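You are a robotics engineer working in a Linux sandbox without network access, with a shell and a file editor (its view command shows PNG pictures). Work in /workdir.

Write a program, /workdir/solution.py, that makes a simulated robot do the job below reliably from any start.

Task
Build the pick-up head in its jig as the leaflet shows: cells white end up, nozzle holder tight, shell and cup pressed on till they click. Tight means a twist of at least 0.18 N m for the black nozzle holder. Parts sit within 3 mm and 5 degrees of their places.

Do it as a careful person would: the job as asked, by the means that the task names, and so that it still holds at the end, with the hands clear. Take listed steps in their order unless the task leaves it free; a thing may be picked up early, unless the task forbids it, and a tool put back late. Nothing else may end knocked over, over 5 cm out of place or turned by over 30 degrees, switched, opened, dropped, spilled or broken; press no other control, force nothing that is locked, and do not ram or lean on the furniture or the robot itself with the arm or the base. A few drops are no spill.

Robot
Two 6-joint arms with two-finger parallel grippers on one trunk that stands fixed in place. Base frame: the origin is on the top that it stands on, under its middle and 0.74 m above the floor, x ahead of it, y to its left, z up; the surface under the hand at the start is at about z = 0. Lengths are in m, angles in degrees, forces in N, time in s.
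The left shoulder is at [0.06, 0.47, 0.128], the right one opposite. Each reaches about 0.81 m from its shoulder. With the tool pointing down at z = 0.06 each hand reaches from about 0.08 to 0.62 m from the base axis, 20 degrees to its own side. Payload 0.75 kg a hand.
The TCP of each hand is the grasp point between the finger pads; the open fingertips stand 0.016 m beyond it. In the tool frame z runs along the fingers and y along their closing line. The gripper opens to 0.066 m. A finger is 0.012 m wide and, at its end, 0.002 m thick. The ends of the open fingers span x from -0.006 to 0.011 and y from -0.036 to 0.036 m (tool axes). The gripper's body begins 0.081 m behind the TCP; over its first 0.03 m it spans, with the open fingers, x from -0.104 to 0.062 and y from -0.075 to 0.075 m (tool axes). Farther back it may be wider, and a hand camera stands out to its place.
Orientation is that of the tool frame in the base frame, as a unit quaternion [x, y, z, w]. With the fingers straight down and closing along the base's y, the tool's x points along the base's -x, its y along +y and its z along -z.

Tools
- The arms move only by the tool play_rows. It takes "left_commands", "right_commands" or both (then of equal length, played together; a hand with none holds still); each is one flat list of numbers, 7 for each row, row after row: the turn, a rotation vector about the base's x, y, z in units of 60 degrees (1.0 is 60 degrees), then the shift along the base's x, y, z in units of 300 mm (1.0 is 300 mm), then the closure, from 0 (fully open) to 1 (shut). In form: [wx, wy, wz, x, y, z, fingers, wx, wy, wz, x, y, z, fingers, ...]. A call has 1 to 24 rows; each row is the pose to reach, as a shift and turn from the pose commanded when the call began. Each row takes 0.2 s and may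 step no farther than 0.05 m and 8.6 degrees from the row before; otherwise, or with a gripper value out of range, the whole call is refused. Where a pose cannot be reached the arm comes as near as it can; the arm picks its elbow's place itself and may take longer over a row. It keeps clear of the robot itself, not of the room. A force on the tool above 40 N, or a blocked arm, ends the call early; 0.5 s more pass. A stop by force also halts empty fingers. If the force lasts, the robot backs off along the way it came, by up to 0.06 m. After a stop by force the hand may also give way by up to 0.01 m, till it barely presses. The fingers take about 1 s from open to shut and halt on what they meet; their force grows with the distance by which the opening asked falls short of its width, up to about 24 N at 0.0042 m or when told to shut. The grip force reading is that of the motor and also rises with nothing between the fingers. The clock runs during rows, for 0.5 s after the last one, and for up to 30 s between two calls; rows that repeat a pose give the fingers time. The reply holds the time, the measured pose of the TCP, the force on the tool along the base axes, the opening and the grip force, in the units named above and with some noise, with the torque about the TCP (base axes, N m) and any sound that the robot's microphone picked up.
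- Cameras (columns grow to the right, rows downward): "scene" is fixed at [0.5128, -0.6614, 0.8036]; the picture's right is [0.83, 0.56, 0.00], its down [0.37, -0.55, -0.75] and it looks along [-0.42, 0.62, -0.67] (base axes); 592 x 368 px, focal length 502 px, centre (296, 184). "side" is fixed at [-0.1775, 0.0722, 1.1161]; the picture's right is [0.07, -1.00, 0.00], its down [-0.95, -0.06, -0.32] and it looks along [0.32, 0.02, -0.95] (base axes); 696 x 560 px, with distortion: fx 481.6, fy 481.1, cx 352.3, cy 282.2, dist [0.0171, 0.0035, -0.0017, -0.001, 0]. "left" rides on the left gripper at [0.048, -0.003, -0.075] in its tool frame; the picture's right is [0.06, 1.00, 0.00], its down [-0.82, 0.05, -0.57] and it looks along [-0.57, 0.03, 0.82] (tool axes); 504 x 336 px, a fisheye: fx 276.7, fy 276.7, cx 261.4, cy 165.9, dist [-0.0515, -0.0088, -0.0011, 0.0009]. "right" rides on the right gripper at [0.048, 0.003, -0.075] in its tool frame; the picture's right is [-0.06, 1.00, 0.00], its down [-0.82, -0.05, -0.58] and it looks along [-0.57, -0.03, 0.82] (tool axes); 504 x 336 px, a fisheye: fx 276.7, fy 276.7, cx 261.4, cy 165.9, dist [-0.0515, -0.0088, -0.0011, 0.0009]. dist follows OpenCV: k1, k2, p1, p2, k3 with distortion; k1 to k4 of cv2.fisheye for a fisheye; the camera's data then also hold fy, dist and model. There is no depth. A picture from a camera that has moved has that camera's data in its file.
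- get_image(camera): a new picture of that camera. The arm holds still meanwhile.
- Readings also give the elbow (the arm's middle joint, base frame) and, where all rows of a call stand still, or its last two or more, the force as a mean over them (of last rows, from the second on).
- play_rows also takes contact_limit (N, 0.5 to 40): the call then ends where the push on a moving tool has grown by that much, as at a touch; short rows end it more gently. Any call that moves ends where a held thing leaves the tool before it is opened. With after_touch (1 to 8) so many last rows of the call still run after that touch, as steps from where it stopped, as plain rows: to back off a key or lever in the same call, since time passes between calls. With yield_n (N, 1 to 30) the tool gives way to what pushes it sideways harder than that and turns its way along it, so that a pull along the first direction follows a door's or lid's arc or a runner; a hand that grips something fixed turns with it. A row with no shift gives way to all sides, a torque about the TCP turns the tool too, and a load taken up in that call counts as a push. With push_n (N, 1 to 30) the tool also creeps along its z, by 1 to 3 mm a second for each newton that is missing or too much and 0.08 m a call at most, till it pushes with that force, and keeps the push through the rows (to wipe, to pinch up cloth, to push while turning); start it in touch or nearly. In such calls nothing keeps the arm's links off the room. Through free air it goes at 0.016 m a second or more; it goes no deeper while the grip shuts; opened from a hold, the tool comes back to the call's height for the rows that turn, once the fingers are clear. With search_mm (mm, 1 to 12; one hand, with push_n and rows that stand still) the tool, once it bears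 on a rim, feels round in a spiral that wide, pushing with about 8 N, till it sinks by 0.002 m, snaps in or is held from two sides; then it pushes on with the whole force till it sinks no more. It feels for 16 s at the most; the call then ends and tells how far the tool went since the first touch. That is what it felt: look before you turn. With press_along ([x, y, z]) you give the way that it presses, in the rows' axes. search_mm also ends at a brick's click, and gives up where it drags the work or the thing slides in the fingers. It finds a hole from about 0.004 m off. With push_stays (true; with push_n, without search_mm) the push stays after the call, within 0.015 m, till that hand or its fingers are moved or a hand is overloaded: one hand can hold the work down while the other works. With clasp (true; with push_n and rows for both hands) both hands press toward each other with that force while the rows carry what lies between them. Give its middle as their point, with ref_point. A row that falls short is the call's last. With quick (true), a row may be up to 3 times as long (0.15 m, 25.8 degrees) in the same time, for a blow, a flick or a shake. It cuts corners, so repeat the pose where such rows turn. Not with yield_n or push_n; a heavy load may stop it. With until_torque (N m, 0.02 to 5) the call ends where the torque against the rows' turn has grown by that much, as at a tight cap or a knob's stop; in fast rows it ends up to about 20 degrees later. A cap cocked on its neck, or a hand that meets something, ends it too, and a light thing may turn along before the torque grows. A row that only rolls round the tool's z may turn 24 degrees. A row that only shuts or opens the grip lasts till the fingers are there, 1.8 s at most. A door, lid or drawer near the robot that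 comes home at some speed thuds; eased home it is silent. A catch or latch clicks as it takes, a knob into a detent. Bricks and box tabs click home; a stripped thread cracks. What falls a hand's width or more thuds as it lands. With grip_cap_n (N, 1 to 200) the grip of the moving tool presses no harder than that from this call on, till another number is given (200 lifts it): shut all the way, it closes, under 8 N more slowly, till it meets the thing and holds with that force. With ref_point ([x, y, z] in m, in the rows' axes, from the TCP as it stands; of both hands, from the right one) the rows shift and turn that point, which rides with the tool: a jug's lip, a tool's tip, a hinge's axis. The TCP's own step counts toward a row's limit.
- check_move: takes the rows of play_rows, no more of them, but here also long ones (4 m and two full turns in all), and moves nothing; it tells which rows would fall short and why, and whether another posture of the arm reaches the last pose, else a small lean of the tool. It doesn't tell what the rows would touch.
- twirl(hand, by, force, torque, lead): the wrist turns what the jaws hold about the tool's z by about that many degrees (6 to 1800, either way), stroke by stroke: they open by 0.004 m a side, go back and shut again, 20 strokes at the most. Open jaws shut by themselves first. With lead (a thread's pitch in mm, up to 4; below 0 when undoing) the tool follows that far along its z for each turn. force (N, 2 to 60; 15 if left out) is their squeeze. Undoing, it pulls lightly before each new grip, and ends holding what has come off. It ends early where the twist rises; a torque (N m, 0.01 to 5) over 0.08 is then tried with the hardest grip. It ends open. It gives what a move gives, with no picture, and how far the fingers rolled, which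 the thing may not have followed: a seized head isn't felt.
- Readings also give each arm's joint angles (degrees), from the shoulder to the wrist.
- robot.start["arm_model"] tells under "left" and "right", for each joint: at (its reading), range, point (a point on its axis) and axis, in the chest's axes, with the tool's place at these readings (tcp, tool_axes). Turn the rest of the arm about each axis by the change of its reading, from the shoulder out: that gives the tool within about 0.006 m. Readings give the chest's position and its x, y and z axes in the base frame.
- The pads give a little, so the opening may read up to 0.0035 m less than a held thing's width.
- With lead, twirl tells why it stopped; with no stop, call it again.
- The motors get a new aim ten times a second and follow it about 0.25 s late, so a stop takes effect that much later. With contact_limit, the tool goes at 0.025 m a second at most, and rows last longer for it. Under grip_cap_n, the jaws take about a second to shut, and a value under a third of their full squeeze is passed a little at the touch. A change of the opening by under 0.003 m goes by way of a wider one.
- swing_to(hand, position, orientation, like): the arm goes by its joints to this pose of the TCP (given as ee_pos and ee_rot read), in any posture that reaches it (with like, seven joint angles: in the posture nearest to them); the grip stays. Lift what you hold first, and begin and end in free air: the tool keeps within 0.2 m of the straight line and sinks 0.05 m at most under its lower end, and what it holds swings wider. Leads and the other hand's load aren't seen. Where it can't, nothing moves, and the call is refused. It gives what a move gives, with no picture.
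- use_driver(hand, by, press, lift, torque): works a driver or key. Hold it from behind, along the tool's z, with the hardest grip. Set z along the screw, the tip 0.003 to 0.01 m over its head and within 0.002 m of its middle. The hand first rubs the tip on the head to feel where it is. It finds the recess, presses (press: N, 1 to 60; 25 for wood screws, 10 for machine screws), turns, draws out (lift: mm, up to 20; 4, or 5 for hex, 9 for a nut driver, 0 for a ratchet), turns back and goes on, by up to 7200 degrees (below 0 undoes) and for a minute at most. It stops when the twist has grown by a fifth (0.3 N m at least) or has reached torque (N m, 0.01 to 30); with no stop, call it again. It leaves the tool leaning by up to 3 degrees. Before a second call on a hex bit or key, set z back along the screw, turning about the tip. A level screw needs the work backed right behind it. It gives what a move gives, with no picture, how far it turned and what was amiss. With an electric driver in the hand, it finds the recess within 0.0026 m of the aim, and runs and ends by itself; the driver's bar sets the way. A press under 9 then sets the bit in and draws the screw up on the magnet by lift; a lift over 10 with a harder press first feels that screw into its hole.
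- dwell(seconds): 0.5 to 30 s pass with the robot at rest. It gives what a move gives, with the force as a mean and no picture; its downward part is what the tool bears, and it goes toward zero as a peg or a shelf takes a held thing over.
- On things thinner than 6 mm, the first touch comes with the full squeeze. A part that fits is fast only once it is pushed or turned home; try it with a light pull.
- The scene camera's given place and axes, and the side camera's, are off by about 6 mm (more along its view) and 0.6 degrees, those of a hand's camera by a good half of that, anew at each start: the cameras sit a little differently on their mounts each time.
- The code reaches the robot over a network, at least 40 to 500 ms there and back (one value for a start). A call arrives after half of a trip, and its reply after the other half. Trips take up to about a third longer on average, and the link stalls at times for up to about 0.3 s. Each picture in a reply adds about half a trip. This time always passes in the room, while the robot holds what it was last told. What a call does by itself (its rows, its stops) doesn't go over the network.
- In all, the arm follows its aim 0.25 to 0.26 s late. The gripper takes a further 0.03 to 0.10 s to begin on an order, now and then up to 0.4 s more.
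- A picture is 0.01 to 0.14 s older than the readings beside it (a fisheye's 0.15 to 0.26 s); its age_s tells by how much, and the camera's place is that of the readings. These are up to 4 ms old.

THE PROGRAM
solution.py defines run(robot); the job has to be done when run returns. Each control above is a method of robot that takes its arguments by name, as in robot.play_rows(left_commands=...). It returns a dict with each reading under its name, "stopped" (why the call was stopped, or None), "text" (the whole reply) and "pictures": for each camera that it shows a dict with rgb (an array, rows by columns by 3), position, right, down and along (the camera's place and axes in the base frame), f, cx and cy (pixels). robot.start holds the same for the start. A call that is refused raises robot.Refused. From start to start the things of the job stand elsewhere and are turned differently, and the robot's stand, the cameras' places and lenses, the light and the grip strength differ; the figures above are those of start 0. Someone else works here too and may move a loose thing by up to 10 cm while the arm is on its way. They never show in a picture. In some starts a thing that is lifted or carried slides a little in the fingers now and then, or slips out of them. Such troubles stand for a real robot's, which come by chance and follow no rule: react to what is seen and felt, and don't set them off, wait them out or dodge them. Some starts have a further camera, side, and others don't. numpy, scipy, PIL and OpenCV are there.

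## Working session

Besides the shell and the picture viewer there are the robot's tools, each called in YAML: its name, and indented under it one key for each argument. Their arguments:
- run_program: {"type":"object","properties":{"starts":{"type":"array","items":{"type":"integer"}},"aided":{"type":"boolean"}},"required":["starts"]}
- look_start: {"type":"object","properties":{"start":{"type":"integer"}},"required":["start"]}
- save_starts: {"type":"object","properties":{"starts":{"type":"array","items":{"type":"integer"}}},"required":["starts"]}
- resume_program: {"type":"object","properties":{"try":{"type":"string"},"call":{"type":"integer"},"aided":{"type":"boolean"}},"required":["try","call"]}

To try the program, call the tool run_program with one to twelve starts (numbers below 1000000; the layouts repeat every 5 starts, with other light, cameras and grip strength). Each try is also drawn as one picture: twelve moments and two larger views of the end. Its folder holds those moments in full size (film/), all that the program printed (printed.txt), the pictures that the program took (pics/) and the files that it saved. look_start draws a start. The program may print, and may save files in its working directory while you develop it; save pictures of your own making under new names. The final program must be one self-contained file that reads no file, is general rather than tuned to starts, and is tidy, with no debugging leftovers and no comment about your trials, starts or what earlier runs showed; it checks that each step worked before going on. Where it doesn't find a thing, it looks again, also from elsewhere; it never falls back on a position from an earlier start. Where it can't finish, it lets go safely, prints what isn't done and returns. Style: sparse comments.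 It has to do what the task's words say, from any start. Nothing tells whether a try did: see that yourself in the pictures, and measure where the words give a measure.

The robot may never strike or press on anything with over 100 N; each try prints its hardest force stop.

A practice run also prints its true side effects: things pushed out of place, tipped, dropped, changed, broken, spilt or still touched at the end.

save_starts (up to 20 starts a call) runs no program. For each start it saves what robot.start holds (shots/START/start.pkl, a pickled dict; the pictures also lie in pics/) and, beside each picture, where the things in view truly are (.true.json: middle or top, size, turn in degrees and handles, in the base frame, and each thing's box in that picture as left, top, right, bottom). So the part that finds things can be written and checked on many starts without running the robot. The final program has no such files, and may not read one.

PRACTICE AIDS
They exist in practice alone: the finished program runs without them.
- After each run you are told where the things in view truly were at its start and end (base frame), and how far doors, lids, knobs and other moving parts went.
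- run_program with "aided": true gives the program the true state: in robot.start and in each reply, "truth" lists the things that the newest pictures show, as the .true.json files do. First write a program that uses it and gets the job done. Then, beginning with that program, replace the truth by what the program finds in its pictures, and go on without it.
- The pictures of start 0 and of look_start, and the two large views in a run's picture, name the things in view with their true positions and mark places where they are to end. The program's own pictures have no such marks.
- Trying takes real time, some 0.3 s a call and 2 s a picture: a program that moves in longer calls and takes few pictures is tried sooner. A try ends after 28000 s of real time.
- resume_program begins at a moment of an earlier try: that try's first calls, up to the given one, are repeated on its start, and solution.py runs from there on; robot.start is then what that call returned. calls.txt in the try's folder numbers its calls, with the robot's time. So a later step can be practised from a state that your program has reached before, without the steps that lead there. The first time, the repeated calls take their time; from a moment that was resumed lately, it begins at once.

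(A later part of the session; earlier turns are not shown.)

```bash
cd /workdir; cat src/e_map.py src/f_room.py
```

```text
def spread(shift, lift, tilt, turn):
    """Standard deviations of a nudge, from mm and degrees."""
    return np.array([shift * MM, shift * MM, lift * MM, tilt * DEG, tilt * DEG, turn * DEG])


SLACK = spread(0.8, 0.8, 0.25, 0.25)
JITTER = spread(0.15, 0.15, 0.07, 0.07)
ARM_ERRORS = np.r_[np.full(6, 3 * DEG), np.full(3, 2.5 * MM), SLACK]
ROUND = ("rest", "cell", "pump", "filter", "seal ring", "nozzle holder", "cup")
Fit = namedtuple("Fit", "share edges info pull")


class Body:
    """A thing of the job; place is its pose on the bench or, while it is held, in the hand."""

    def __init__(self, kind, place=None):
        self.kind, self.solids, self.place = kind, SHAPES[kind], place
        self.holder = self.slot = None
        self.fitted = False
        self.height = max(s.z1 for s in self.solids)
        self.radius = max(np.hypot(*(s.half + abs(s.at))) + max(s.r, s.radius(s.z1)) for s in self.solids)
        self.pose = place

    @property
    def middle(self):
        return apply(self.pose, UP * self.height / 2)

    def distance(self, X):
        X = apply(inv(self.pose), X)
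        return np.min([s.distance(X) for s in self.solids], 0)

    def leeway(self, along, across):
        """The doubt that comes of sliding, by so many mm, along the bench or the pads and across them."""
        if self.holder is None:
            return np.diag(spread(along, across, across, along) ** 2)
        root = lever(self.place[:3, 3]) * [along * MM, across * MM, along * MM, across * 2 * DEG, along * 1.5 * DEG, across * 2 * DEG]
        return root @ root.T


class Map:
    """A Kalman filter over the poses of the bodies and the errors of the arms."""

    def __init__(self, arms, bodies):
        self.arms, self.bodies = arms, bodies
        for i, arm in enumerate(arms):
            arm.slot, arm.last_look = np.arange(15) + 15 * i, arm.q
        for i, body in enumerate(bodies):
            body.slot = np.arange(6) + 15 * len(arms) + 6 * i
        self.P = np.diag(np.r_[np.tile(ARM_ERRORS, len(arms)), np.zeros(6 * len(bodies))] ** 2)
        self.random = np.random.default_rng(0)

    @property
    def known(self):
        return [b for b in self.bodies if b.place is not None]

    def refresh(self, view=None):
        for body in self.known:
            hand = body.holder
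            body.pose = body.place if hand is None else hand.true_pose(view.q if view and view.arm is hand else hand.q) @ body.place
        if view:
            view.pose = view.arm.true_pose(view.q) @ view.arm.mount

    def hand_rows(self, arm, q, point):
        """How a point that rides on the hand is nudged by the state."""
        T, J = arm.forward(q + arm.offsets)
        G = np.zeros((6, len(self.P)))
        G[:, arm.slot] = lever(point - T[:3, 3]) @ np.c_[J, np.eye(6)[:, :3], np.eye(6)]
        return G

    def body_rows(self, body, point):
        G = np.zeros((6, len(self.P)))
        G[:, body.slot] = lever(point - body.pose[:3, 3])
        return G

    def put(self, body, place, sigma, rows=None, holder=None):
        """Sets a body down anew; rows tell how its pose hangs on the rest of the state."""
        body.place, body.holder = place, holder
        rows = np.zeros((6, len(self.P))) if rows is None else rows
        cross = rows @ self.P
        own = cross @ rows.T + np.diag(sigma ** 2)
        self.P[body.slot], self.P[:, body.slot] = cross, cross.T
        self.P[np.ix_(body.slot, body.slot)] = own
        self.refresh()

    def put_on(self, body, parent, offset, sigma):
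        pose = parent.pose @ offset
        self.put(body, pose, sigma, self.body_rows(parent, pose[:3, 3]))

    def loosen(self, body, along, across):
        self.P[np.ix_(body.slot, body.slot)] += body.leeway(along, across)

    def forget(self, body):
        body.place = body.holder = None

    def nudge(self, d, view):
        for arm in self.arms:
            e = d[arm.slot]
            arm.offsets, arm.shift, arm.slack = arm.offsets + e[:6], arm.shift + e[6:9], arm.slack + e[9:]
        for body in self.known:
            body.place = nudged(body.place, d[body.slot])
        self.refresh(view)

    def enter(self, view):
        """Lets the arm's slack wander as far as it has moved, and places the view."""
        arm = view.arm
        kept = np.exp(-np.linalg.norm((view.q - arm.last_look) * [1, 1, 1, 1, 1, 0.5]) / (70 * DEG))
        slot, arm.last_look, arm.slack = arm.slot[9:], view.q, arm.slack * kept
        self.P[slot] *= kept
        self.P[:, slot] *= kept
        self.P[slot, slot] += (1 - kept ** 2) * SLACK ** 2 + JITTER ** 2
        arm.mask_fingers(view)
        self.refresh(view)

    def seen_rows(self, view, body):
        """How the state nudges a body as this camera sees it."""
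        origin = body.pose[:3, 3]
        G = self.body_rows(body, origin)
        if body.holder is view.arm:
            return np.kron(np.eye(2), view.arm.true_pose(view.q)[:3, :3]) @ G
        return G - self.hand_rows(view.arm, view.q, origin)

    def best_guess(self, view, body, doubt, others=()):
        """The nudge, among those that the doubt allows, that lays the body's edges best on the picture."""
        edges = Edges(view, body, self.known + list(others), 4.0)
        if len(edges) < 6:
            return np.zeros(6), None
        values, vectors = np.linalg.eigh(doubt)
        root = vectors * np.sqrt(values.clip(0))
        X, t = edges.placed(body.pose)
        blur = np.sqrt(((view.slopes(X, view.normals(X, t)[1], body.pose[:3, 3]) @ root) ** 2).sum(1).mean())
        best, reach, count = np.zeros(6), 1.6, int(np.clip(25 * blur ** 2, 40, 2000))
        while True:
            trials = best + reach * np.vstack([np.zeros(6), self.random.normal(size=(count, 6))])
            scores = edges.agreement(body.pose, trials @ root.T, float(np.clip(blur * reach / 4, 1.6, 3)))
            k = (scores - 0.004 * (trials ** 2).sum(1)).argmax()
            best, reach, count = trials[k], reach / 3, 150
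            if blur * reach < 0.6:
                return root @ best, scores[k]

    def fit(self, view, body, doubt):
        """Fits a body to a view, within the doubt about its pose. Gives None if too little of it shows."""
        d, score = self.best_guess(view, body, doubt)
        if score is None:
            return None
        if score < 0.25:
            return Fit(0.0, 0, None, None)
        expected = body.pose
        for width in (3.0, 2.0, 2.0):
            body.pose = nudged(expected, d)
            edges = Edges(view, body, self.known)
            body.pose = expected
            if len(edges) < 10:
                return None
            target, n, merit = edges.measure(nudged(expected, d), width)
            # Blur and shade move all the edges of a solid in or out by a part of a pixel.
            swell = (edges.source[:, None] == np.arange(len(body.solids))) * edges.outward[:, None]
            grown = np.zeros(len(body.solids))
            for _ in range(3):
                pose = nudged(expected, d)
                X = edges.placed(pose)[0]
                miss = ((target - view.project(X)) * n).sum(1)
                J = view.slopes(X, n, pose[:3, 3])
                weight = merit / (1 + ((miss - swell @ grown) / (0.3 * width)) ** 2) * min(3.0, 120 / len(edges))
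                K = np.c_[J, swell]
                A, b = K.T @ (K * weight[:, None]), K.T @ (weight * (miss + J @ d))
                own = np.linalg.inv(A[6:, 6:] + np.eye(len(grown)) / 0.4 ** 2)
                info, pull = A[:6, :6] - A[:6, 6:] @ own @ A[6:, :6], b[:6] - A[:6, 6:] @ own @ b[6:]
                gain = np.linalg.inv(np.eye(6) + info @ doubt)
                d = doubt @ gain @ pull
                grown = own @ (b[6:] - A[6:, :6] @ d)
        share = ((merit > 0) & (abs(miss - swell @ grown) < 1)).mean()
        return Fit(share if d @ gain @ pull < 45 else min(share, 0.4), len(edges), gain @ info, gain @ pull)

    def track(self, view, body):
        """Corrects the map by one body in a view. Gives the share of its edges that match."""
        G = self.seen_rows(view, body)
        fit = self.fit(view, body, G @ self.P @ G.T)
        if fit is None:
            return None
        if fit.share < 0.8:
            wider = self.P.copy()
            wider[np.ix_(body.slot, body.slot)] += body.leeway(3.0, 0.3)
            moved = self.fit(view, body, G @ wider @ G.T)
            if moved and moved.edges > 20 and moved.share > max(fit.share + 0.15, 0.6):
                fit, self.P = moved, wider
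        if fit.share >= 0.45:
            cross = self.P @ G.T
            self.P = self.P - cross @ fit.info @ cross.T
            self.P = (self.P + self.P.T) / 2
            self.nudge(cross @ fit.pull, view)
        return fit.share

    def observe(self, view):
        """Updates the map from all that a view shows; view.match tells how well each body was seen."""
        self.enter(view)
        view.match = {}
        eye = view.pose[:3, 3]
        near = [b for b in self.known if np.linalg.norm(b.middle - eye) < 0.42 and b.holder in (None, view.arm) and b.kind != "rest"]
        for body in sorted(near, key=lambda b: (b.holder is None, -b.radius / np.linalg.norm(b.middle - eye))):
            if body.holder is None:
                self.loosen(body, 0.05, 0.005)
            view.match[body] = self.track(view, body)
        return view

    def choose(self, view, body, parent, guesses):
        """Tries places of a body on a parent, each with its doubt, and keeps the one that the view shows."""
        merits = []
        for place, sigma in guesses:
            self.put_on(body, parent, place, sigma)
            self.refresh(view)
            G = self.seen_rows(view, body)
            fit = self.fit(view, body, G @ self.P @ G.T)
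            merits.append(fit.share * fit.edges / (fit.edges + 10) if fit else 0)
        say('  merits', np.array(merits))
        self.put_on(body, parent, *guesses[np.argmax(merits)])
        self.refresh(view)
        if (self.track(view, body) or 0) < 0.5:
            self.forget(body)
        return body.place is not None

    def discover(self, view, group, stances, yaws, allowed):
        """Seeks a group of bodies, given with their offsets, all over a view. Gives a score and a pose."""
        self.refresh(view)
        found = []
        for stance in stances:
            stand_ins = [Body(b.kind, stance @ offset) for b, offset in group]
            for pose in candidates(view, stand_ins, yaws, allowed):
                scores = []
                for stand_in in stand_ins:
                    stand_in.pose = pose @ stand_in.place
                for stand_in in stand_ins:
                    if stand_in.kind != "rest":
                        scores.append(self.best_guess(view, stand_in, np.diag(spread(3, 3, 1, 3) ** 2), stand_ins)[1])
                if scores[0] is not None:
                    found.append((np.mean([0.3 if s is None else s for s in scores]), pose @ stance))
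        return max(found, key=lambda f: f[0], default=(0, None))


def surface(bodies, margin=0.009):
    """Points on the bodies and on the table round them, as seen from above and sorted by material."""
    reach = max(np.linalg.norm(b.middle[:2]) + max(b.radius, b.height / 2) for b in bodies) + margin
    steps = np.arange(-reach, reach, 0.0015)
    grid = np.stack(np.meshgrid(steps, steps, [0.0]), -1).reshape(-1, 3)
    eye = 5 * UP
    rays = unit(grid - eye)
    depth, material = -eye[2] / rays[:, 2], np.zeros(len(grid), int)
    for body in bodies:
        for solid in body.solids:
            d = solid.cast(apply(inv(body.pose), eye), rays @ body.pose[:3, :3])[0]
            material[d < depth], depth = solid.material, np.minimum(d, depth)
    X = eye + rays * depth[:, None]
    outside = cv2.distanceTransform((material == 0).reshape(len(steps), -1).astype(np.uint8), cv2.DIST_L2, 3).ravel() * 0.0015
    wanted = (material > 0) | (abs(outside - 0.8 * margin) < 0.2 * margin)
    groups = [np.flatnonzero(wanted & (material == m)) for m in sorted(set(material), key=lambda m: m == 0)]
    return [(X[g[np.linspace(0, len(g) - 1, 23).astype(int)]], material[g[0]]) for g in groups if len(g) > 4]


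def candidates(view, bodies, yaws, allowed, count=4):
    """The places on the table where bodies that are posed about the origin look most like what the view shows."""
    groups = surface(bodies)
    pitch = 0.005 if len(bodies) > 1 else 0.003
    spots = np.stack(np.meshgrid(np.arange(-0.14, 0.37, pitch), np.arange(-0.43, 0.43, pitch), [0.0]), -1)[:, :, 0]
    points = np.vstack([np.c_[X, np.full(len(X), m)] for X, m in groups if m])
    key = points[np.linalg.norm(points[:, :2], axis=1).argmin()]
    uv, eye = view.project(spots + UP * key[2]), view.pose[:3, 3]
    alike = np.max([likeness(view.sample(view.tones, uv), m) for _, m in groups if m], 0)
    spots = spots[(alike > 0.15) & view.sees(uv) & allowed(spots) & (np.linalg.norm(spots - eye, axis=-1) < 1.5 * eye[2])]
    poses = np.c_[np.repeat(spots, len(yaws), 0), np.tile(yaws, len(spots))]
    score = np.zeros(len(poses))
    for part, size in ((slice(0, 23, 6), 3000), (slice(None), 300)):
        score[:] = 0
        for X, material in groups if len(poses) else []:
            c, s = np.cos(poses[:, 3:]), np.sin(poses[:, 3:])
            x, y, z = X[part].T
            uv = view.project(poses[:, None, :3] + np.stack([c * x - s * y, s * x + c * y, z + 0 * c], -1))
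            seen = view.sees(uv)
            score += np.log(((likeness(view.sample(view.tones, uv), material) * seen).sum(1) + 0.02 * len(x))
                            / (seen.sum(1) + 0.2 * len(x))) / len(groups)
        order = np.argsort(-score)[:size]
        poses, score = poses[order], score[order]
    picked = []
    for pose in poses[score > np.log(0.2)]:
        if len(picked) < count and all(np.linalg.norm(pose[:2] - p[:2]) > 0.012 or abs(wrap(pose[3] - p[3])) > 0.6 for p in picked):
            picked.append(pose)
    return [standing(x, y, yaw) for x, y, _, yaw in picked]


# Balls (x, y, z, radius) for the hand behind its fingers, the robot's leaning mast and the arms' feet.
HAND = np.array([[-85, 0, -105, 26], [-50, 0, -100, 24], [48, 0, -85, 15], [0, 0, -110, 36],
                 [0, 58, -97, 20], [0, -58, -97, 20]]) * MM
TRUNK = np.array([[0, 0, 0.012, 0.046], [0, 0, 0.05, 0.034]]
                 + [[0.02 - 0.32 * z, 0, z, 0.018] for z in np.arange(0.06, 0.5, 0.015)]
                 + [[x, y, z, r] for y in (-0.47, 0.47) for x, z, r in
                    ((0.06, 0.03, 0.065), (0.06, 0.12, 0.05), (0.06, 0.19, 0.03), (-0.07, 0.02, 0.05))])
LEAFLET_WIDTH = 0.42


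def hand_balls(pose, opening):
    z = np.array([16, 8, 0, -8, -16, -30, -45, -65])
    back, front = np.interp(z, [-40, 16], [-21, -2]), np.interp(z, [-40, 16], [21, 10])
    thick = np.interp(z, [-45, 16], [30, 2])
    fingers = [np.c_[x * MM, s * (y * MM + opening / 2), z * MM, 0 * z]
               for x in (back, (back + front) / 2, front) for y in (0 * z, thick) for s in (-1, 1)]
    balls = np.vstack(fingers + [HAND])
    return apply(pose, balls[:, :3]), balls[:, 3]


class Room:
    """What the hands must keep clear of: the robot's trunk and the leaflets that lean at the back of the bench."""

    def __init__(self):
        self.rows = np.arange(-0.34, 0.345, 0.005)
        self.foot = np.full(len(self.rows), 0.34)

    def find_leaflet(self, views, bodies):
        """Lays a straight sheet over as much of what looks like paper as it can."""
        columns = np.arange(0.15, 0.46, 0.005)
        spots = np.stack(np.meshgrid(columns, self.rows, [0.0]), -1)[:, :, 0]
        seen = [(view.sees(view.project(spots)) & ~hidden(view.pose[:3, 3], spots, bodies))
                / np.linalg.norm(spots - view.pose[:3, 3], axis=-1) ** 4 for view in views]
        votes = sum(s * contrast(view.sample(view.tones, view.project(spots)), WHITE, TABLE) for s, view in zip(seen, views))
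        behind = np.cumsum((votes / (sum(seen) + 20))[:, ::-1], 1)[:, ::-1]
        sheets = []
        for middle in self.rows[::2]:
            rows = np.flatnonzero(abs(self.rows - middle) < LEAFLET_WIDTH / 2)
            for slant in np.arange(-0.25, 0.26, 0.05):
                feet = columns[:, None] + slant * (self.rows[rows] - middle)
                scores = behind[rows, np.searchsorted(columns, feet).clip(0, len(columns) - 1)].sum(1)
                sheets.append((scores.max(), columns[scores.argmax()], middle, slant))
        _, x, middle, slant = max(sheets)
        beyond = (abs(self.rows - middle) - LEAFLET_WIDTH / 2 - 0.02).clip(0)
        self.foot = np.minimum(x - 0.015 + slant * (self.rows - middle) + 3 * beyond, 0.34)

    def behind(self, X):
        """How far points lie behind the leaflet's face."""
        return (X[..., 0] - np.interp(X[..., 1], self.rows, self.foot) - 0.52 * X[..., 2]) * 0.89

    def crowding(self, pose, opening, bodies=()):
        """Zero for a hand with room all round, about one where it comes close to touching something."""
        X, r = hand_balls(pose, opening)
        trunk = (np.linalg.norm(X[:, None] - TRUNK[:, :3], axis=-1) - TRUNK[:, 3] - r[:, None]).min()
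        leaflet = -(self.behind(X) + r).max()
        wanted = 0.007 + r * 0.4
        lacks = [(0.03 - trunk) / 0.015, (0.015 - leaflet) / 0.015, (0.4 * r - X[:, 2] + r).max() / 0.004]
        lacks += [((wanted - b.distance(X) + r) / wanted).max() for b in bodies if np.linalg.norm(b.middle - pose[:3, 3]) < 0.17 + b.radius]
        return (np.clip(lacks, 0, None) ** 2).sum()


def hidden(eye, spots, bodies):
    """Which spots lie behind one of the bodies."""
    to = (spots - eye).reshape(-1, 3)
    depth = np.min([s.cast(apply(inv(b.pose), eye), unit(to) @ b.pose[:3, :3])[0] for b in bodies for s in b.solids]
                   + [np.full(len(to), np.inf)], 0)
    return (depth < np.linalg.norm(to, axis=1)).reshape(spots.shape[:-1])


def elbow_out(q):
    """How far the upper arm sticks out beyond the arm's own foot, where a wall may be."""
    return (0.025 - 0.3 * np.sin(q[1])) * np.sin(q[0]) + 0.045 * abs(np.cos(q[0])) - 0.112


def swung(pose, point, turn):
    return frame(point, rot(turn)) @ frame(-point) @ pose


def raised(pose, height):
    return frame(UP * height) @ pose


def pointing_down(point, yaw):
    return frame(point, rot(UP * yaw) @ DOWN)


def tucked(arm, pose, near=None):
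    """Joint readings for a pose, with the hand leaning outward as far as it takes to keep the elbow in."""
    axis = unit(np.cross(UP, pose[:3, 3] - arm.shoulder))
    for lean in np.arange(0, 50, 2) * DEG:
        q = arm.joints_for(swung(pose, pose[:3, 3], axis * lean), near)
        if q is None or elbow_out(q) < 0:
            return q
```

```bash
cd /workdir; cat src/g_job.py src/z_dev.py x_all.py show.sh
```

```text
STATIONS = [(0.22, 0.24, 180), (0.1, 0.27, -90), (0.12, 0.22, -90), (0.13, 0.15, -90), (0.14, 0.06, -90)]
ALL_ROUND = np.arange(0, 360, 5) * DEG


class Bench:
    """Knows where the things are, and gets the hands from place to place among them."""

    def __init__(self, robot):
        self.room = Room()
        self.arms = [Arm(robot, "left"), Arm(robot, "right")]
        self.jig, self.plate, self.rack, self.rest = map(Body, ("jig", "end plate", "rack", "rest"))
        self.parts = [Body(kind) for kind in ("cell", "cell", "pump", "shell", "filter", "seal ring", "nozzle holder", "cup")]
        cell, other_cell, pump, self.shell, self.filter, self.ring, self.holder, self.cup = self.parts
        self.map = Map(self.arms, [self.jig, self.plate, self.rack, self.rest] + self.parts)
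        racked = [(b, frame([0.045 * i - 0.0675, 0, 0.004])) for i, b in enumerate((self.filter, pump, cell, other_cell))]
        self.groups = [[(self.jig, np.eye(4)), (self.plate, frame(UP * 0.008))], [(self.rack, np.eye(4))] + racked,
                       [(self.ring, frame(UP * 0.012)), (self.rest, np.eye(4))]]
        self.groups += [[(b, np.eye(4))] for b in (self.shell, self.holder, self.cup)]

    def look(self, arm):
        return self.map.observe(arm.picture())

    def sees(self, arm, body):
        return (self.look(arm).match.get(body) or 0) >= 0.45

    def others(self, part):
        return [b for b in self.map.known if b is not part and b.holder is None]

    def headroom(self, arm, pose):
        """How far a pose has to be raised to pass over everything that stands on the bench."""
        X, r = hand_balls(pose, arm.opening)
        if arm.load:
            ends = apply(pose @ arm.load.place, [0 * UP, arm.load.height * UP])
            X, r = np.vstack([X, ends]), np.r_[r, 0.005, 0.005]
        tops = [b.middle[2] + b.height / 2 + 0.02 - 1.5 * (np.linalg.norm((X - b.middle)[:, :2], axis=1) - r - 0.05).clip(0)
                for b in self.others(None)]
        return max(0, (np.max(tops + [0.085 + 0 * r], 0) + r - X[:, 2]).max())

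    def overhead(self, arm, q):
        pose = arm.true_pose(q)
        lifts = np.linspace(self.headroom(arm, pose), 0, 6)
        return next((p for p in (tucked(arm, raised(pose, h), q) for h in lifts) if p is not None), q)

    def travel(self, arm, goal, stay_up=False):
        """Up, across and down to a pose, round the mast where it is in the way."""
        self.map.refresh()
        end = tucked(arm, goal)
        if end is None:
            raise Trouble(f"the {arm.name} arm cannot reach {goal[:3, 3].round(3)}")
        aside = arm.joints_for(pointing_down([0.17, 0.15 * arm.side, 0.16], -arm.side * 70 * DEG))
        routes = []
        for keys in ([arm.q, end], [arm.q, np.r_[aside[:5], arm.q[5]], np.r_[aside[:5], end[5]], end]):
            across = [self.overhead(arm, q) for q in [arm.q] + [q for a, b in zip(keys, keys[1:]) for q in arm.line(a, b, 0.03)]]
            worst = max(self.room.crowding(arm.true_pose(q), arm.opening) for q in across)
            routes.append((max(worst, 0.3) + 0.01 * len(across), across))
            if worst < 0.3:
                break
        across = min(routes, key=lambda r: r[0])[1]
        down = [] if stay_up else arm.line(across[-1], end, 0.012)
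        arm.follow(arm.line(arm.q, across[0], 0.015) + across[1:] + down, 0.25)
        self.map.refresh()

    def station(self, arm, x, y, facing, z=0.24):
        self.travel(arm, pointing_down([x, y * arm.side, z], facing * arm.side * DEG))

    def park(self, arm):
        self.station(arm, 0.28, 0.38, -30, 0.28)

    def parked(self, arm):
        return np.linalg.norm(arm.pose[:3, 3] - [0.28, 0.38 * arm.side, 0.28]) < 0.06

    def engage(self, arm):
        """Gets the other arm out of this one's way."""
        for other in self.arms:
            if other is not arm and not self.parked(other):
                self.park(other)

    def enter(self, view, group, stances=(np.eye(4),), yaws=None):
        """Puts a group into the map if the view shows it."""
        body, offset = group[0]
        if yaws is None:
            yaws = ALL_ROUND[:1 if body.kind in ROUND else 18 if body is self.shell else None]
        score, pose = self.map.discover(view, group, stances, yaws, lambda spots: self.room.behind(spots) < 0.01)
        if score < 0.45:
            return False
        rows = self.map.hand_rows(view.arm, view.q, pose[:3, 3]) * np.array([1, 1, 0, 0, 0, 1])[:, None]
        self.map.put(body, pose @ offset, spread(6, 0.1, 0.1, 4), rows)
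        for part, place in group[1:]:
            self.map.put_on(part, body, inv(offset) @ place, spread(0.4, 0.1, 0.03 if part is self.plate else 0.4, 0.7))
        for part, _ in group:
            view.match[part] = part is self.rest or self.map.track(view, part)
        if (view.match[body] or 0) < 0.45:
            for part, _ in group:
                self.map.forget(part)
        return body.place is not None

    def enter_missing(self, view):
        for group in self.groups:
            if group[0][0].place is None:
                self.enter(view, group)

    def survey(self):
        for arm in self.arms:
            x, y, z = arm.pose[:3, 3]
            if z < 0.27:
                arm.glide(frame([min(x, 0.32), y, 0.28], arm.pose[:3, :3]))
            self.park(arm)
        seen = []
        for arm in self.arms:
            views = []
            for station in STATIONS:
                self.station(arm, *station)
                views.append(arm.picture())
            self.park(arm)
            arm.calibrate(views)
            for view in views:
                self.enter_missing(self.map.observe(view))
            seen += views
        for view in seen:
            self.map.refresh(view)
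        self.room.find_leaflet(seen, self.map.known)
        for body in self.map.known:
            if self.room.behind(body.pose[:3, 3]) > 0.01:
                self.map.forget(body)
        for view in seen:
            self.enter_missing(view)

    def spot(self, view, part):
        """Seeks a part all over a view."""
        return any(self.enter(view, group) for group in self.groups if any(b is part for b, _ in group))

    def seek(self, part):
        for arm in self.arms:
            self.engage(arm)
            for station in STATIONS:
                self.station(arm, *station)
                if self.spot(self.look(arm), part):
                    return
        raise Trouble(f"the {part.kind} is nowhere to be seen")


import pickle, time
np.set_printoptions(suppress=True, precision=2, linewidth=200)
U6 = np.array([MM] * 3 + [DEG] * 3)
LOG = []
def overlay(view, bodies, s=2):
    im = cv2.resize(view.rgb[:, :, ::-1], None, fx=s, fy=s, interpolation=cv2.INTER_CUBIC)
    for b in bodies:
        if np.linalg.norm(b.middle - view.pose[:3, 3]) > 0.45: continue
        E = Edges(view, b, bodies)
        if not len(E): continue
        q, n, wt = E.measure(b.pose, 2); uv = view.project(E.placed(b.pose)[0]); r = abs(((uv - q) * n).sum(1))
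        for p, a, c in zip(uv, wt, r): cv2.circle(im, tuple(np.round((p + .5) * s - .5).astype(int)), 1, (0, 0, 255) if a == 0 else (0, 255, 0) if c < .7 else (0, 255, 255), -1)
    return im
class Tap:
    def __init__(s, r): s.r = r; s.start = r.start; s.Refused = r.Refused
    def __getattr__(s, name):
        def call(**k):
            out = getattr(s.r, name)(**k); LOG.append((name, k, out)); return out
        return call

OUT = []
def say(*a):
    OUT.append(' '.join(str(x) for x in a)); open('say.txt', 'w').write('\n'.join(OUT) + '\n')
_look = Job.look
def look(self, arm, *a, **k):
    before = arm.pose
    v = _look(self, arm, *a, **k); n = sum(l[0] == 'get_image' for l in LOG)
    cv2.imwrite(f'o{n:03d}.jpg', overlay(v, self.map.known))
    say(f' look{n} c{len(LOG)}', gap(arm.pose, before) / U6, ' '.join(f'{b.kind[:4]}:{m:.2f}' for b, m in v.match.items() if m is not None), '' if not arm.load else f'held {arm.load.place[:3, 3] / MM} {arm.load.place[:2, 2] / DEG}')
    return v
Job.look = look
def tail(r):
    return str(r['stopped']) + ' | ' + ' / '.join(l for l in r['text'].split('\n') if not l.startswith(('left_', 'right_', 'chest', 't:', 'left joints', 'right joints')))
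import io, base64
STATE = None
class _P(pickle.Pickler):
    def persistent_id(s, o):
        if isinstance(o, Tap): return 'robot'
        if isinstance(o, View): return 'none'
        if isinstance(o, type) and o.__name__ in ('Job', 'Arm', 'Map', 'Body', 'Room', 'Seat'): return o.__name__
        if isinstance(o, list):
            for k, v in SHAPES.items():
                if o is v: return 'S' + k
def checkpoint(job, name):
    for a in job.arms: a.reply = {k: v for k, v in a.reply.items() if k != 'pictures'}
    _P(open(f'state_{name}.pkl', 'wb')).dump(job); say('== checkpoint', name, 'call', len(LOG), 't', LOG[-1][2].get('t') if LOG else 0)
def restore(tap):
    class U(pickle.Unpickler):
        def persistent_load(s, i): return tap if i == 'robot' else None if i == 'none' else globals()[i] if i in ('Job', 'Arm', 'Map', 'Body', 'Room', 'Seat') else SHAPES[i[1:]]
    job = U(io.BytesIO(base64.b64decode(STATE))).load()
    for b in job.map.bodies: b.radius = Body(b.kind).radius
    return job
def truth(name):
    return [(t['centre'], t['tilt']) for t in LOG[-1][2].get('truth', []) if name in t['name']]
def resync(job, robot):
    for a in job.arms:
        a.read(robot.start); T = a.forward(a.q)[0]
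        a.read(a.call('swing_to', hand=a.name, position=T[:3, 3].tolist(), orientation=Rotation.from_matrix(T[:3, :3]).as_quat().tolist())); a.aim = T
def run(robot):
    tap = Tap(robot)
    try:
        if STATE: job = restore(tap)
        else:
            job = Job(tap); job.survey()
        job.build()
        print('done')
    except Trouble as e:
        print('TROUBLE', e); say('TROUBLE', e)
        for arm in job.arms: arm.picture()
    finally: pickle.dump((robot.start, LOG), open('log.pkl', 'wb'))
#!/bin/bash
grep -v "sink\|look" runs/$1/say.txt | cut -c1-170 | sed 's/None |//g; s/  */ /g; s/\(\.[0-9][0-9]\)[0-9]\{4,\}/\1/g' | awk '/ step| roll/{l=$0;n++;next}{if(n){print l, "("n")"; n=0}; print}'
```

```bash
cd /workdir; cat src/h_job.py
```

```text
# Width between the pads, opening to come with, TCP height on the part and its axis ahead of the TCP, lift to clear,
# and the opening and the height at which the fingertips can push it down.
Grip = namedtuple("Grip", "width opening height ahead lift straddle top")
GRIPS = {"cell": Grip(0.014, 0.034, 0.043, 0.0025, 0.032, 0.002, 0.0492),
         "pump": Grip(0.0155, 0.034, 0.046, 0.002, 0.032, 0.008, 0.046),
         "shell": Grip(0.046, 0.066, 0.046, 0.0025, 0.045, 0.032, 0.0561),
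         "filter": Grip(0.014, 0.034, 0.029, 0.004, 0.025, 0.002, 0.024),
         "seal ring": Grip(0.0045, 0.066, 0.0025, 0.005, 0.025, 0.027, 0.005),
         "nozzle holder": Grip(0.032, 0.054, 0.024, 0.0, 0.05, 0.022, 0.022),
         "cup": Grip(0.0147, 0.034, 0.019, 0.004, 0.025, 0.011, 0.018)}
# The body that takes a part, the part's place in it, how far it goes in from the mouth, and how far the hand goes with it.
Seat = namedtuple("Seat", "base place depth lead_in")
RING_WALL = 0.0152
THREAD = 0.0055
TIGHT = 0.235
PECKS = np.array([[0, 0], [0, 0], [0, 0], [0.8, 0], [-0.8, 0], [0, 0.8], [0, -0.8], [0, 0],
                  [1.1, 1.1], [-1.1, -1.1], [1.1, -1.1], [-1.1, 1.1], [2, 0], [-2, 0], [0, 2], [0, -2]]) * MM


def seat_in(base, x, y, z, depth, lead_in):
    return Seat(base, frame(np.array([x, y, z]) * MM), depth * MM, lead_in * MM)


def hold_on(part, lean):
    """The hand's pose in a part's own axes. The ring would squash, so it is pinched by the top of its wall."""
    grip = GRIPS[part.kind]
    point = np.array([grip.ahead, 0, 0])
    if part.kind == "seal ring":
        sunk = min(0.012, (part.height - grip.height) / (abs(np.sin(lean)) + 1e-9))
        point += [np.sign(lean) * (sunk / 2 - 0.006), RING_WALL, TIP + sunk / 2 * abs(np.tan(lean))]
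    return frame(UP * grip.height, rot([0, lean, 0]) @ DOWN) @ frame(-point)


class Job(Bench):
    def __init__(self, robot):
        super().__init__(robot)
        plate, shell = self.plate, self.shell
        seats = [seat_in(plate, 9.6, 9.5, 6, 13.2, 8), seat_in(plate, 9.6, -9.5, 6, 13.2, 8), seat_in(plate, -9.4, 0, 6.2, 13, 7),
                 seat_in(plate, 0, 0, 12.2, 7, 6), seat_in(shell, 0, 0, 56, 14, 8), seat_in(shell, 0, 0, 56.1, 14, 3),
                 seat_in(shell, 0, 0, 61, 9, 5), seat_in(self.holder, 0, 0, 44.2, 6.8, 6)]
        self.seats, self.to_do = dict(zip(self.parts, seats)), list(self.parts)

    def home(self, part):
        return self.seats[part].base.pose @ self.seats[part].place

    def awkwardness(self, arm, pose, lift, opening, part, haste=0.05):
        """The cost of having the hand at a pose and lift above it; infinite where the arm cannot."""
        low = arm.joints_for(pose)
        high = None if low is None else arm.joints_for(raised(pose, lift), low)
        if high is None or max(elbow_out(low), elbow_out(high)) > 0:
            return np.inf
        near = [b for b in self.others(part) if part is not self.ring or b not in (self.rest, self.shell, self.filter)]
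        strain = (low[5] / (130 * DEG)) ** 4 + (low[3] / (60 * DEG)) ** 2 + max(0, 1.2 - high[2] / (40 * DEG)) * 3
        return 3 * self.room.crowding(pose, opening, near) + 0.3 * strain + haste * abs(low[5] - arm.q[5])

    def turns(self, part):
        return ALL_ROUND[::2 if part.kind in ROUND else 18]

    def best_turn(self, arm, part, held):
        """The cost and the best turn about the vertical for a part, held so, in its seat."""
        grip, seat, costs = GRIPS[part.kind], self.seats[part], []
        for turn in self.turns(part):
            pose = raised(self.home(part) @ standing(0, 0, turn), seat.depth - seat.lead_in)
            cost = self.awkwardness(arm, pose @ inv(held), grip.lift, grip.width + 0.008, part)
            costs.append((cost + 3 * (part is self.shell and turn != 0), turn))
        return min(costs)

    def plan_grasp(self, arm, part):
        """The cost of taking a part to its seat, and the hand's pose for it in the part's own axes."""
        grip, best = GRIPS[part.kind], (np.inf, None)
        for lean in np.array([0, 12, -12, 20, -20, 28, -28, 35, -35]) * DEG:
            cost = (lean / (22 * DEG)) ** 2 + 0.3 * (lean != 0)
            hold = hold_on(part, lean)
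            if cost < best[0] and part.kind in ROUND:
                cost += self.best_turn(arm, part, inv(hold))[0]
            for turn in self.turns(part) if cost < best[0] else []:
                T = standing(0, 0, turn) @ hold
                total = cost + self.awkwardness(arm, part.pose @ T, grip.lift, grip.opening, part)
                if total < best[0] and part.kind not in ROUND:
                    total += self.best_turn(arm, part, inv(T))[0]
                best = min(best, (total, T), key=lambda c: c[0])
        return best

    def take_hold(self, arm, part):
        """Enters a part as held: the pads have centred it and set it parallel to themselves."""
        held = inv(arm.pose) @ part.pose
        pivot = apply(held, UP * GRIPS[part.kind].height)
        if part.kind in ROUND:
            axis = held[:3, 2]
            turn = np.cross(axis, unit(axis * [1, 0, 1]))
        else:
            face = held[:3, abs(held[1, :2]).argmax()]
            turn = np.cross(face * np.sign(face[1]), [0, 1, 0])
        aside = RING_WALL * (part is self.ring) - pivot[1]
        self.map.put(part, frame([0, aside, 0]) @ swung(held, pivot, turn), np.zeros(6), holder=arm)
        self.map.loosen(part, 0.6 if part is self.ring else 1.0, 0.25)
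        arm.load = part
        for group in self.groups:
            if len(group) > 1 and any(b is part for b, _ in group):
                group[:] = [(b, offset) for b, offset in group if b is not part]
                for body, _ in group:
                    self.map.loosen(body, 1.5, 0.1)

    def check_load(self, arm):
        """Looks at what the hand holds, which may have slid or gone."""
        part = arm.load
        if abs(arm.opening - GRIPS[part.kind].width) > 0.004:
            raise Trouble(f"the {part.kind} is not between the fingers")
        self.map.loosen(part, 0.15, 0.03)
        self.look(arm)

    def fetch(self, part):
        """Takes a part up with the arm that suits it best, and gives that arm."""
        grip = GRIPS[part.kind]
        for _ in range(6):
            if part.place is None:
                self.seek(part)
            if part is self.shell:
                self.square_up(part)
            cost, hold, arm = min((self.plan_grasp(arm, part) + (arm,) for arm in self.arms), key=lambda p: p[0])
            if cost == np.inf:
                raise Trouble(f"the {part.kind} is out of reach")
            say('pick', part.kind, arm.name, round(cost, 2), 'lean', np.arccos(-hold[2, 2]) / DEG, 'yaw', heading(part.pose @ hold) / DEG + 180)
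            self.engage(arm)
            arm.closure = 1 - grip.opening / FULL_OPENING
            planned = part.pose
            self.travel(arm, raised(part.pose @ hold, grip.lift + 0.01), stay_up=True)
            view = self.look(arm)
            if (view.match.get(part) or 0) < 0.45:
                self.map.forget(part)
                self.spot(view, part)
                continue
            if np.linalg.norm(gap(part.pose, planned)[:3]) > 0.012:
                continue
            self.travel(arm, raised(part.pose @ hold, grip.lift))
            if not self.sees(arm, part):
                continue
            if part is self.ring:
                self.widen_gap(arm, hold)
            arm.sink(raised(part.pose @ hold, 0.01), 1.5 * MM)
            if not self.sees(arm, part):
                continue
            arm.sink(raised(part.pose @ hold, 0.004), 0.8 * MM)
            arm.sink(part.pose @ hold, 0.8 * MM)
            arm.grip(0)
            self.take_hold(arm, part)
            say(' held', arm.opening, arm.reply[arm.name + '_grip_force'], part.place[:3, 3] / MM, part.place[:2, 2] / DEG)
            arm.glide(raised(arm.pose, grip.lift), 0.004)
            self.check_load(arm)
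            return arm
        raise Trouble(f"the {part.kind} could not be picked up")

    def widen_gap(self, arm, hold):
        """Pushes the ring against the pin of its rest, so that a finger fits in at the other side."""
        ring = self.ring
        if ring.pose[2, 3] > 0.006:
            arm.sink(ring.pose @ hold @ frame([0, 0.0045, 0.003]), 2 * MM)
            arm.grip(0.043)
            ring.place = frame(-0.007 * arm.pose[:3, 1]) @ ring.place
            self.map.loosen(ring, 2, 0.1)
            arm.glide(raised(arm.pose, 0.035), 0.008)
            self.look(arm)
        arm.closure = 1 - 0.012 / FULL_OPENING
        arm.glide(raised(ring.pose @ hold, 0.022), 0.008)
        self.look(arm)

    def square_up(self, part):
        """Counts a square part's turn from the side that is nearest to its seat's."""
        turn = heading(inv(self.home(part)) @ part.pose)
        part.place = part.pose = part.pose @ standing(0, 0, wrap(turn, np.pi / 2) - turn)

    def insert(self, arm, part):
        """Feels a held part into the mouth of its seat; where it meets the rim, lifts it and tries again."""
        seat = self.seats[part]
        cost, turn = self.best_turn(arm, part, part.place)
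        say('insert', part.kind, round(cost, 2))

        def mouth(height=0.0):
            return raised(self.home(part) @ standing(0, 0, turn), seat.depth + height)

        def hand(height, aside=(0, 0)):
            return frame([*aside, 0]) @ mouth(height) @ inv(part.place)

        height = self.headroom(arm, hand(0))
        self.travel(arm, hand(0.01), stay_up=True)
        self.check_load(arm)
        for level in np.linspace(height, 0.022, int(height / 0.04) + 2)[1:]:
            arm.glide(hand(level), 0.008)
            self.check_load(arm)
        arm.heard = []
        for aside in PECKS:
            arm.sink(hand(0.012, aside), 1.5 * MM)
            self.check_load(arm)
            arm.sink(hand(0.004, aside), 0.9 * MM)
            free = arm.force[2]
            for _ in range(30):
                miss = gap(arm.pose @ part.place, mouth())[:3] - [*aside, 0]
                say('  step', miss / MM, arm.force, tail(arm.reply))
                if miss[2] < -seat.lead_in or arm.force[2] > free + 3:
                    break
                arm.shove(np.r_[-0.5 * miss[:2] * (miss[2] > -0.002), -0.0013, 0, 0, 0])
            if miss[2] < -min(0.5 * seat.lead_in, 0.004) or arm.clicked or part in (self.ring, self.holder, self.cup):
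                return
            self.map.loosen(part, 0.7, 0.1)
            arm.glide(hand(0.018), 0.008)
        raise Trouble(f"the {part.kind} does not go in")

    def press(self, arm, point, force):
        """Presses down, harder step by step, till something clicks or the force is reached."""
        for _ in range(int(force / 2)):
            if arm.clicked or arm.force[2] > force:
                break
            arm.lean_on(point, 3)
            say('  press', gap(arm.pose, frame(point))[:3] / MM, arm.force, tail(arm.reply))

    def release(self, arm, part):
        seat, turn = self.seats[part], heading(inv(self.home(part)) @ arm.pose @ part.place)
        arm.relax()
        arm.grip(arm.opening + min(0.008, arm.opening))
        arm.load = None
        turn -= 0 if part.kind in ROUND else wrap(turn, np.pi / 2)
        self.map.put_on(part, seat.base, seat.place @ standing(0, 0, turn), spread(0.4, 3, 0.7, 0.5))
        self.back_off(arm, GRIPS[part.kind].lift)

    def back_off(self, arm, lift):
        arm.glide(raised(arm.pose, lift), 0.006)
        arm.grip(FULL_OPENING)

    def vantage(self, arm, part, tried):
        """Brings a hand to where its camera looks at a part's place aslant, between the open fingers, from a new side."""
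        spots = apply(self.home(part), np.outer(np.linspace(0.4, 1, 5), UP * part.height))
        front = [b for b in self.others(part) if b is not self.seats[part].base]
        poses = [pointing_down(spots[-1] + UP * 0.045, yaw) @ frame([0.05, 0, 0]) for yaw in ALL_ROUND[::3]]
        costs = [self.awkwardness(arm, pose, 0.01, FULL_OPENING, None, 0.5) + 3 * hidden((pose @ arm.mount)[:3, 3], spots, front).mean()
                 + sum(4 * max(0, 1 - abs(wrap(heading(pose) - yaw))) for yaw in tried) for pose in poses]
        tried.append(heading(poses[np.argmin(costs)]))
        arm.closure = 0.0
        self.travel(arm, poses[np.argmin(costs)])

    def inspect(self, arm, part):
        """Looks how a part sits. Gives the nudge from its place, or None if it is not at its seat."""
        seat, tried = self.seats[part], []
        home = seat.place @ standing(0, 0, heading(inv(self.home(part)) @ part.pose))
        guesses = [(raised(home, h), spread(0.3, 1.0, 0.5, 0.5)) for h in np.arange(0, seat.depth + 0.002, 0.003)]
        if part is self.cup:
            guesses = [(home, spread(0.3, 0.3, 4, 0.5)), (raised(home, seat.depth), spread(1, 0.7, 5, 0.5))]
        if part is self.ring:
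            guesses += [(nudged(home, np.r_[0, 0, 0.0095, rot(UP * a)[:, 0] * tilt * DEG]), spread(1, 0.7, 4, 0.5))
                        for a in ALL_ROUND[::9] for tilt in (17, 31)]
            guesses += [(raised(home, seat.depth), spread(2.5, 0.5, 3, 0.5))]
        self.map.forget(part)
        while len(tried) < 3:
            self.vantage(arm, part, tried)
            view = self.look(arm)
            found = self.map.choose(view, part, seat.base, guesses)
            cv2.imwrite(f'i{len(LOG):03d}.jpg', overlay(view, self.map.known))
            say(' result', found and gap(part.pose, seat.base.pose @ home) / U6, truth(part.kind.split()[-1]))
            if found:
                return gap(part.pose, seat.base.pose @ home)
        return None

    def push_down(self, part, force):
        """Presses a part into its seat with both fingertips, one of them on its high side."""
        straddle, top = GRIPS[part.kind][-2:]
        rim = apply(inv(self.home(part)) @ part.pose, [rot(UP * a)[:, 0] * (straddle / 2 + 0.002) + UP * top for a in ALL_ROUND])
        crest = rim[(rim[:, 2] - np.hypot(*rim[:, :2].T)).argmax()]
        high, side = max(crest[2] - top, 0), heading(self.home(part)) + np.arctan2(crest[1], crest[0])
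        # Where the ring hangs on the neck's top, the backs of the fingers first ease it over the edge.
        hung = part is self.ring and high > 0.01 and np.hypot(*apply(inv(self.home(part)) @ part.pose, UP * top / 2)[:2]) + RING_WALL * (1 - part.pose[2, 2]) > 0.0019
        if hung:
            straddle, top, high = 0.0165, self.seats[part].depth, max(high + top - self.seats[part].depth, 0)
        plans = []
        for arm in self.arms:
            for turn in np.radians([90, -90, 70, -70, 110, -110, 45, -45, 135, -135]):
                pose = pointing_down(apply(self.home(part), UP * top), side + turn) @ frame([-0.004, 0, -TIP])
                cost = self.awkwardness(arm, pose, 0.04, straddle, part)
                plans.append((cost + 2 * np.cos(turn) ** 2 + 2 * self.parked(arm), arm, inv(self.home(part)) @ pose))
        cost, arm, hold = min(plans, key=lambda p: p[0])
        say('push', part.kind, cost, arm.name, side / DEG, 'hung', hung, high)
        self.engage(arm)
        arm.closure, arm.heard = 1 - straddle / FULL_OPENING, []
        self.travel(arm, raised(self.home(part) @ hold, high + 0.025))
        self.look(arm)
        arm.sink(raised(self.home(part) @ hold, high + 0.005), 0.7 * MM)
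        free = arm.force[2]
        for _ in range(20):
            miss = gap(arm.pose, self.home(part) @ hold)[:3]
            say('  step', miss / MM, arm.force, tail(arm.reply))
            if miss[2] < 0.0015 * (part is self.ring) or arm.force[2] > free + 5 or arm.clicked:
                break
            arm.shove(np.r_[-0.5 * miss[:2], -0.0015, 0, 0, 0])
        if part is not self.ring:
            self.press(arm, apply(self.home(part), UP * top), force)
        arm.relax()
        arm.grip(straddle + 0.0035)
        self.back_off(arm, 0.02 + part.height - top + high + 0.02 * (part is self.ring))
        return arm

    def settle(self, arm, part):
        """Sees to it that a part that was let go sits in its place. False if it is not there."""
        fast = arm.clicked or part not in (self.shell, self.cup)
        # The cup can click on askew, so it always gets one more push.
        level = part is not self.cup
        for force in (15, 18, 24, 30, 30, None):
            off = self.inspect(arm, part)
            if off is None:
                return False
            if off[2] < 0.0025 + THREAD * (part is self.holder) and np.hypot(*off[3:5]) < 4 * DEG and fast and level:
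                return True
            if force is None:
                raise Trouble(f"the {part.kind} does not go home")
            arm = self.push_down(part, force)
            level, fast = level or fast, fast or arm.clicked or force >= 30

    def plan_strokes(self):
        """The arm, the hand's first pose in the holder's axes and the length of the strokes that turn it."""
        holder, plans = self.holder, []
        holds = [pointing_down(UP * 0.0225, -yaw) for yaw in ALL_ROUND[::3]]
        for arm in self.arms:
            costs = np.tile([self.awkwardness(arm, holder.pose @ hold, 0.035, 0.046, holder, 0) for hold in holds], 2)
            for span in (4, 8, 12):
                plans += [(costs[k:k + span + 2].max() - 0.04 * span + 0.1 * self.parked(arm), arm, hold, span * 15 * DEG)
                          for k, hold in enumerate(holds)]
        cost, arm, hold, stroke = min(plans, key=lambda p: p[0])
        say('strokes', cost, arm.name, stroke / DEG)
        if cost == np.inf:
            raise Trouble("the nozzle holder is out of reach")
        return arm, hold, stroke

    def centre_on(self, arm, part, hold):
        """Brings the open fingers down round a part."""
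        for height, tolerance in ((0.012, 1.5 * MM), (0, 0.7 * MM)):
            if not self.sees(arm, part):
                raise Trouble(f"the {part.kind} is not where it was")
            arm.sink(raised(part.pose @ hold, height), tolerance)
        arm.relax()

    def screw_down(self):
        """Runs the holder down its thread in slow strokes and tightens it. Gives the arm that did it."""
        holder = self.holder
        arm, hold, stroke = self.plan_strokes()
        self.engage(arm)
        arm.closure, arm.heard = 1 - 0.046 / FULL_OPENING, []
        self.travel(arm, raised(holder.pose @ hold, 0.035))
        arm.roll(3 * DEG)
        idle = arm.twist(10)
        self.centre_on(arm, holder, hold)
        first = arm.q[5]
        for _ in range(int(5 * 2 * np.pi / stroke) + 4):
            tight = self.stroke(arm, first - stroke, idle)
            arm.grip(0.046)
            if tight:
                self.back_off(arm, 0.045)
                return arm
            arm.roll(arm.q[5] - first)
            self.map.loosen(holder, 0.1, 0.5)
            self.look(arm)
            miss = gap(arm.pose, holder.pose @ hold)
            if np.hypot(*miss[:2]) > 1.3 * MM or abs(miss[2]) > 3 * MM:
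                arm.glide(raised(holder.pose @ hold, 0.03), 0.008)
                self.centre_on(arm, holder, hold)
        raise Trouble("the nozzle holder does not come tight")

    def stroke(self, arm, end, idle):
        """Turns the holder with a light grip till the wrist is at this angle. True if it has come tight."""
        arm.grip(0, 12)
        if abs(arm.opening - GRIPS[self.holder.kind].width) > 0.002:
            return False
        for turn in np.diff(np.linspace(end, arm.q[5], int((arm.q[5] - end) / (50 * DEG)) + 2)):
            free = arm.roll(turn, 2.7 * DEG, until_torque=0.09)
            say(' roll', arm.q[5] / DEG, gap(arm.pose, self.holder.pose)[:3] / MM, arm.force, arm.reply[arm.name + '_wrist_torque'][2], arm.opening, tail(arm.reply))
            if not free or arm.twist(3) - idle > 0.085:
                return self.tighten(arm, idle)
        return False

    def tighten(self, arm, idle):
        """Turns on in small steps till the twist is well over what is asked, pressing so that the shell stays on."""
        arm.grip(0)
        arm.lean_on(arm.pose[:3, 3], 9)
        for step in range(20):
            arm.roll(1.3 * DEG)
            twist = arm.twist(4) - idle
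            if twist > TIGHT:
                twist = (twist + arm.twist(4) - idle) / 2
            say('  tighten', arm.q[5] / DEG, '%.3f' % twist, gap(arm.pose, self.holder.pose)[:3] / MM, arm.force, arm.heard)
            if twist > TIGHT or twist < 0.05 and step > 3:
                break
        if arm.heard[-1:] == ["pop"]:
            self.press(arm, arm.pose[:3, 3], 20)
        arm.relax()
        return twist > TIGHT

    def mount(self, part):
        """Brings a part to its place and makes sure of it."""
        seat = self.seats[part]
        for _ in range(4):
            arm = self.fetch(part)
            self.insert(arm, part)
            if part in (self.shell, self.cup):
                self.press(arm, (arm.pose @ part.place)[:3, 3], 15)
            self.release(arm, part)
            if self.settle(arm, part):
                break
        else:
            raise Trouble(f"the {part.kind} does not stay in its place")
        if part is self.holder:
            checkpoint(self, 'screw')
            off = self.inspect(self.screw_down(), part)
            if off is None or off[2] > 0.002:
                raise Trouble("the nozzle holder is tight but not down on the ring")
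        turn = heading(inv(self.home(part)) @ part.pose)
        turn -= 0 if part.kind in ROUND else wrap(turn, np.pi / 2)
        self.map.put_on(part, seat.base, seat.place @ standing(0, 0, turn), spread(0.15, 0.2, 0.1, 0.3))

    def build(self):
        while self.to_do:
            checkpoint(self, str(8 - len(self.to_do)))
            self.mount(self.to_do[0])
            self.to_do.pop(0)
        for arm in self.arms:
            self.park(arm)
```

```bash
cd /workdir; cat mont.py; ls shots/2 shots/2/pics; cat t6.py; cat t14.py; python3 - <<'E'
import cv2,numpy as np,glob
ims=[]
for s in (1,2,3,4):
    f=sorted(glob.glob(f'shots/{s}/pics/*scene.png'))[0]
    ims.append(cv2.resize(cv2.imread(f),(740,460)))
cv2.imwrite('v/lay.png',np.vstack([np.hstack(ims[:2]),np.hstack(ims[2:])]))
E
```

```text
import cv2,sys,numpy as np,glob
def mont(files,out,cols=3,s=1.0):
    ims=[cv2.imread(f) if isinstance(f,str) else f for f in files]
    h=max(i.shape[0] for i in ims); w=max(i.shape[1] for i in ims)
    o=[]
    for f,i in zip(files,ims):
        c=np.zeros((h,w,3),np.uint8); c[:i.shape[0],:i.shape[1]]=i
        if s!=1: c=cv2.resize(c,None,fx=s,fy=s,interpolation=cv2.INTER_CUBIC if s>1 else cv2.INTER_AREA)
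        if isinstance(f,str): cv2.putText(c,f.split('/')[-1][:-4],(3,14),0,0.5,(0,255,255),1)
        o.append(c)
    while len(o)%cols: o.append(o[0]*0)
    cv2.imwrite(out,np.vstack([np.hstack(o[i:i+cols]) for i in range(0,len(o),cols)]))
if __name__=='__main__':
    mont(sys.argv[4:],sys.argv[1],int(sys.argv[2]),float(sys.argv[3]))
shots/2:
pics
start.pkl

shots/2/pics:
000_left.json
000_left.png
000_left.true.json
000_right.json
000_right.png
000_right.true.json
000_scene.json
000_scene.png
000_scene.true.json
000_side.json
000_side.png
000_side.true.json
import solution as S, base64, sys, numpy as np
from solution import *
def load(f):
    S.STATE=base64.b64encode(open(f,'rb').read()); return restore(None)
if __name__=='__main__':
  for f in sys.argv[1:]:
    job=load(f); print(job.room.foot)
    for b in job.map.known: print(b.kind,b.pose[:3,3]/MM,round(heading(b.pose)/DEG))
import pickle,numpy as np,collections
from solution import *
from scipy.optimize import least_squares
D=pickle.load(open('bound.pkl','rb'))
side=np.array([1 if d[0]=='left' else -1 for d in D]); kind=np.array([d[1] for d in D]); c=np.array([d[2] for d in D])*1000; Q=np.array([d[3] for d in D]); T=np.array([d[4] for d in D]); B=np.array([d[5] for d in D])==1
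N=len(D)
def seg(X,a,b):
    d=b-a; t=(((X-a)@d)/(d@d)).clip(0,1)
    return np.linalg.norm(X-a-t[...,None]*d,axis=-1)
def drum(X,cx,cy,hx,hy,R,top):
    s=np.linalg.norm((abs(X[...,:2]-[cx,cy])-[hx,hy]).clip(0),axis=-1)-R; e=X[...,2]-top
    return np.hypot(s.clip(0),e.clip(0))+np.maximum(s,e).clip(None,0)
F0=np.array([[4,3,12,6],[4,10,-8,12],[0,15,-30,20],[0,20,-55,30.]])
H0=np.array([[0,53,-91,37],[-95,9,-114,28],[-55,0,-118,21],[56,7,-83,15],[0,0,-217,36.]])
C0=np.array([35,470,0,0,115,85, 100,470,0,0,80,80, -60,470,40,0,60,90, 0,0,0,0,44,60, 16,54,-141,11.])
def balls(p):
    F=p[:F0.size].reshape(-1,4); H=p[F0.size:F0.size+H0.size].reshape(-1,4)
    P=np.concatenate([F[None,:,:3]+np.c_[0*c,c/2,0*c][:,None],np.tile(H[:,:3],(N,1,1))],1); r=np.r_[F[:,3],H[:,3]]
    P=np.concatenate([P,P*[1,-1,1]],1); r=np.r_[r,r]
    X=np.einsum('nij,nkj->nki',T[:,:3,:3],P)+T[:,None,:3,3]*1000
    X[...,1]*=side[:,None]
    return X,r
def clear(p,parts=False):
    X,r=balls(p); C=p[-C0.size:]
    out=np.array([drum(X,*C[6*i:6*i+6]) for i in range(4)]+[seg(X,np.array([C[24],0,C[25]]),np.array([C[26],0,500]))-C[27]])-r
    return out if parts else out.min((0,2))
p0=np.r_[F0.ravel(),H0.ravel(),C0]
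w=np.full(len(p0),0.3); k=F0.size+H0.size
for i in range(4): w[k+6*i+1]=50; w[k+6*i+3]=50; w[k+6*i+2]=50 if i!=2 else .3
f=lambda p:(lambda cl:np.r_[np.where(B,cl,np.minimum(cl,0)),(p-p0)*w])(clear(p))
r=least_squares(f,p0,loss='soft_l1',f_scale=3,max_nfev=40); p=r.x
print(p[:k].reshape(-1,4).round(),p[k:k+24].reshape(-1,6).round(),p[-4:].round(),sep='\n')
cl=clear(p)
for kk in (0,1):
  for lo,hi in ((-1,10),(10,50),(50,70)): print(kk,lo,np.percentile(cl[B&(kind==kk)&(c>lo)&(c<hi)],[0,1,5,25,50,75,95,99,100]))
o=clear(p,True); wi=o.transpose(1,0,2).reshape(N,-1).argmin(1); K=o.shape[2]
print(sorted(collections.Counter(zip((wi//K)[B].tolist(),(wi%(K//2))[B].tolist())).items()))
```

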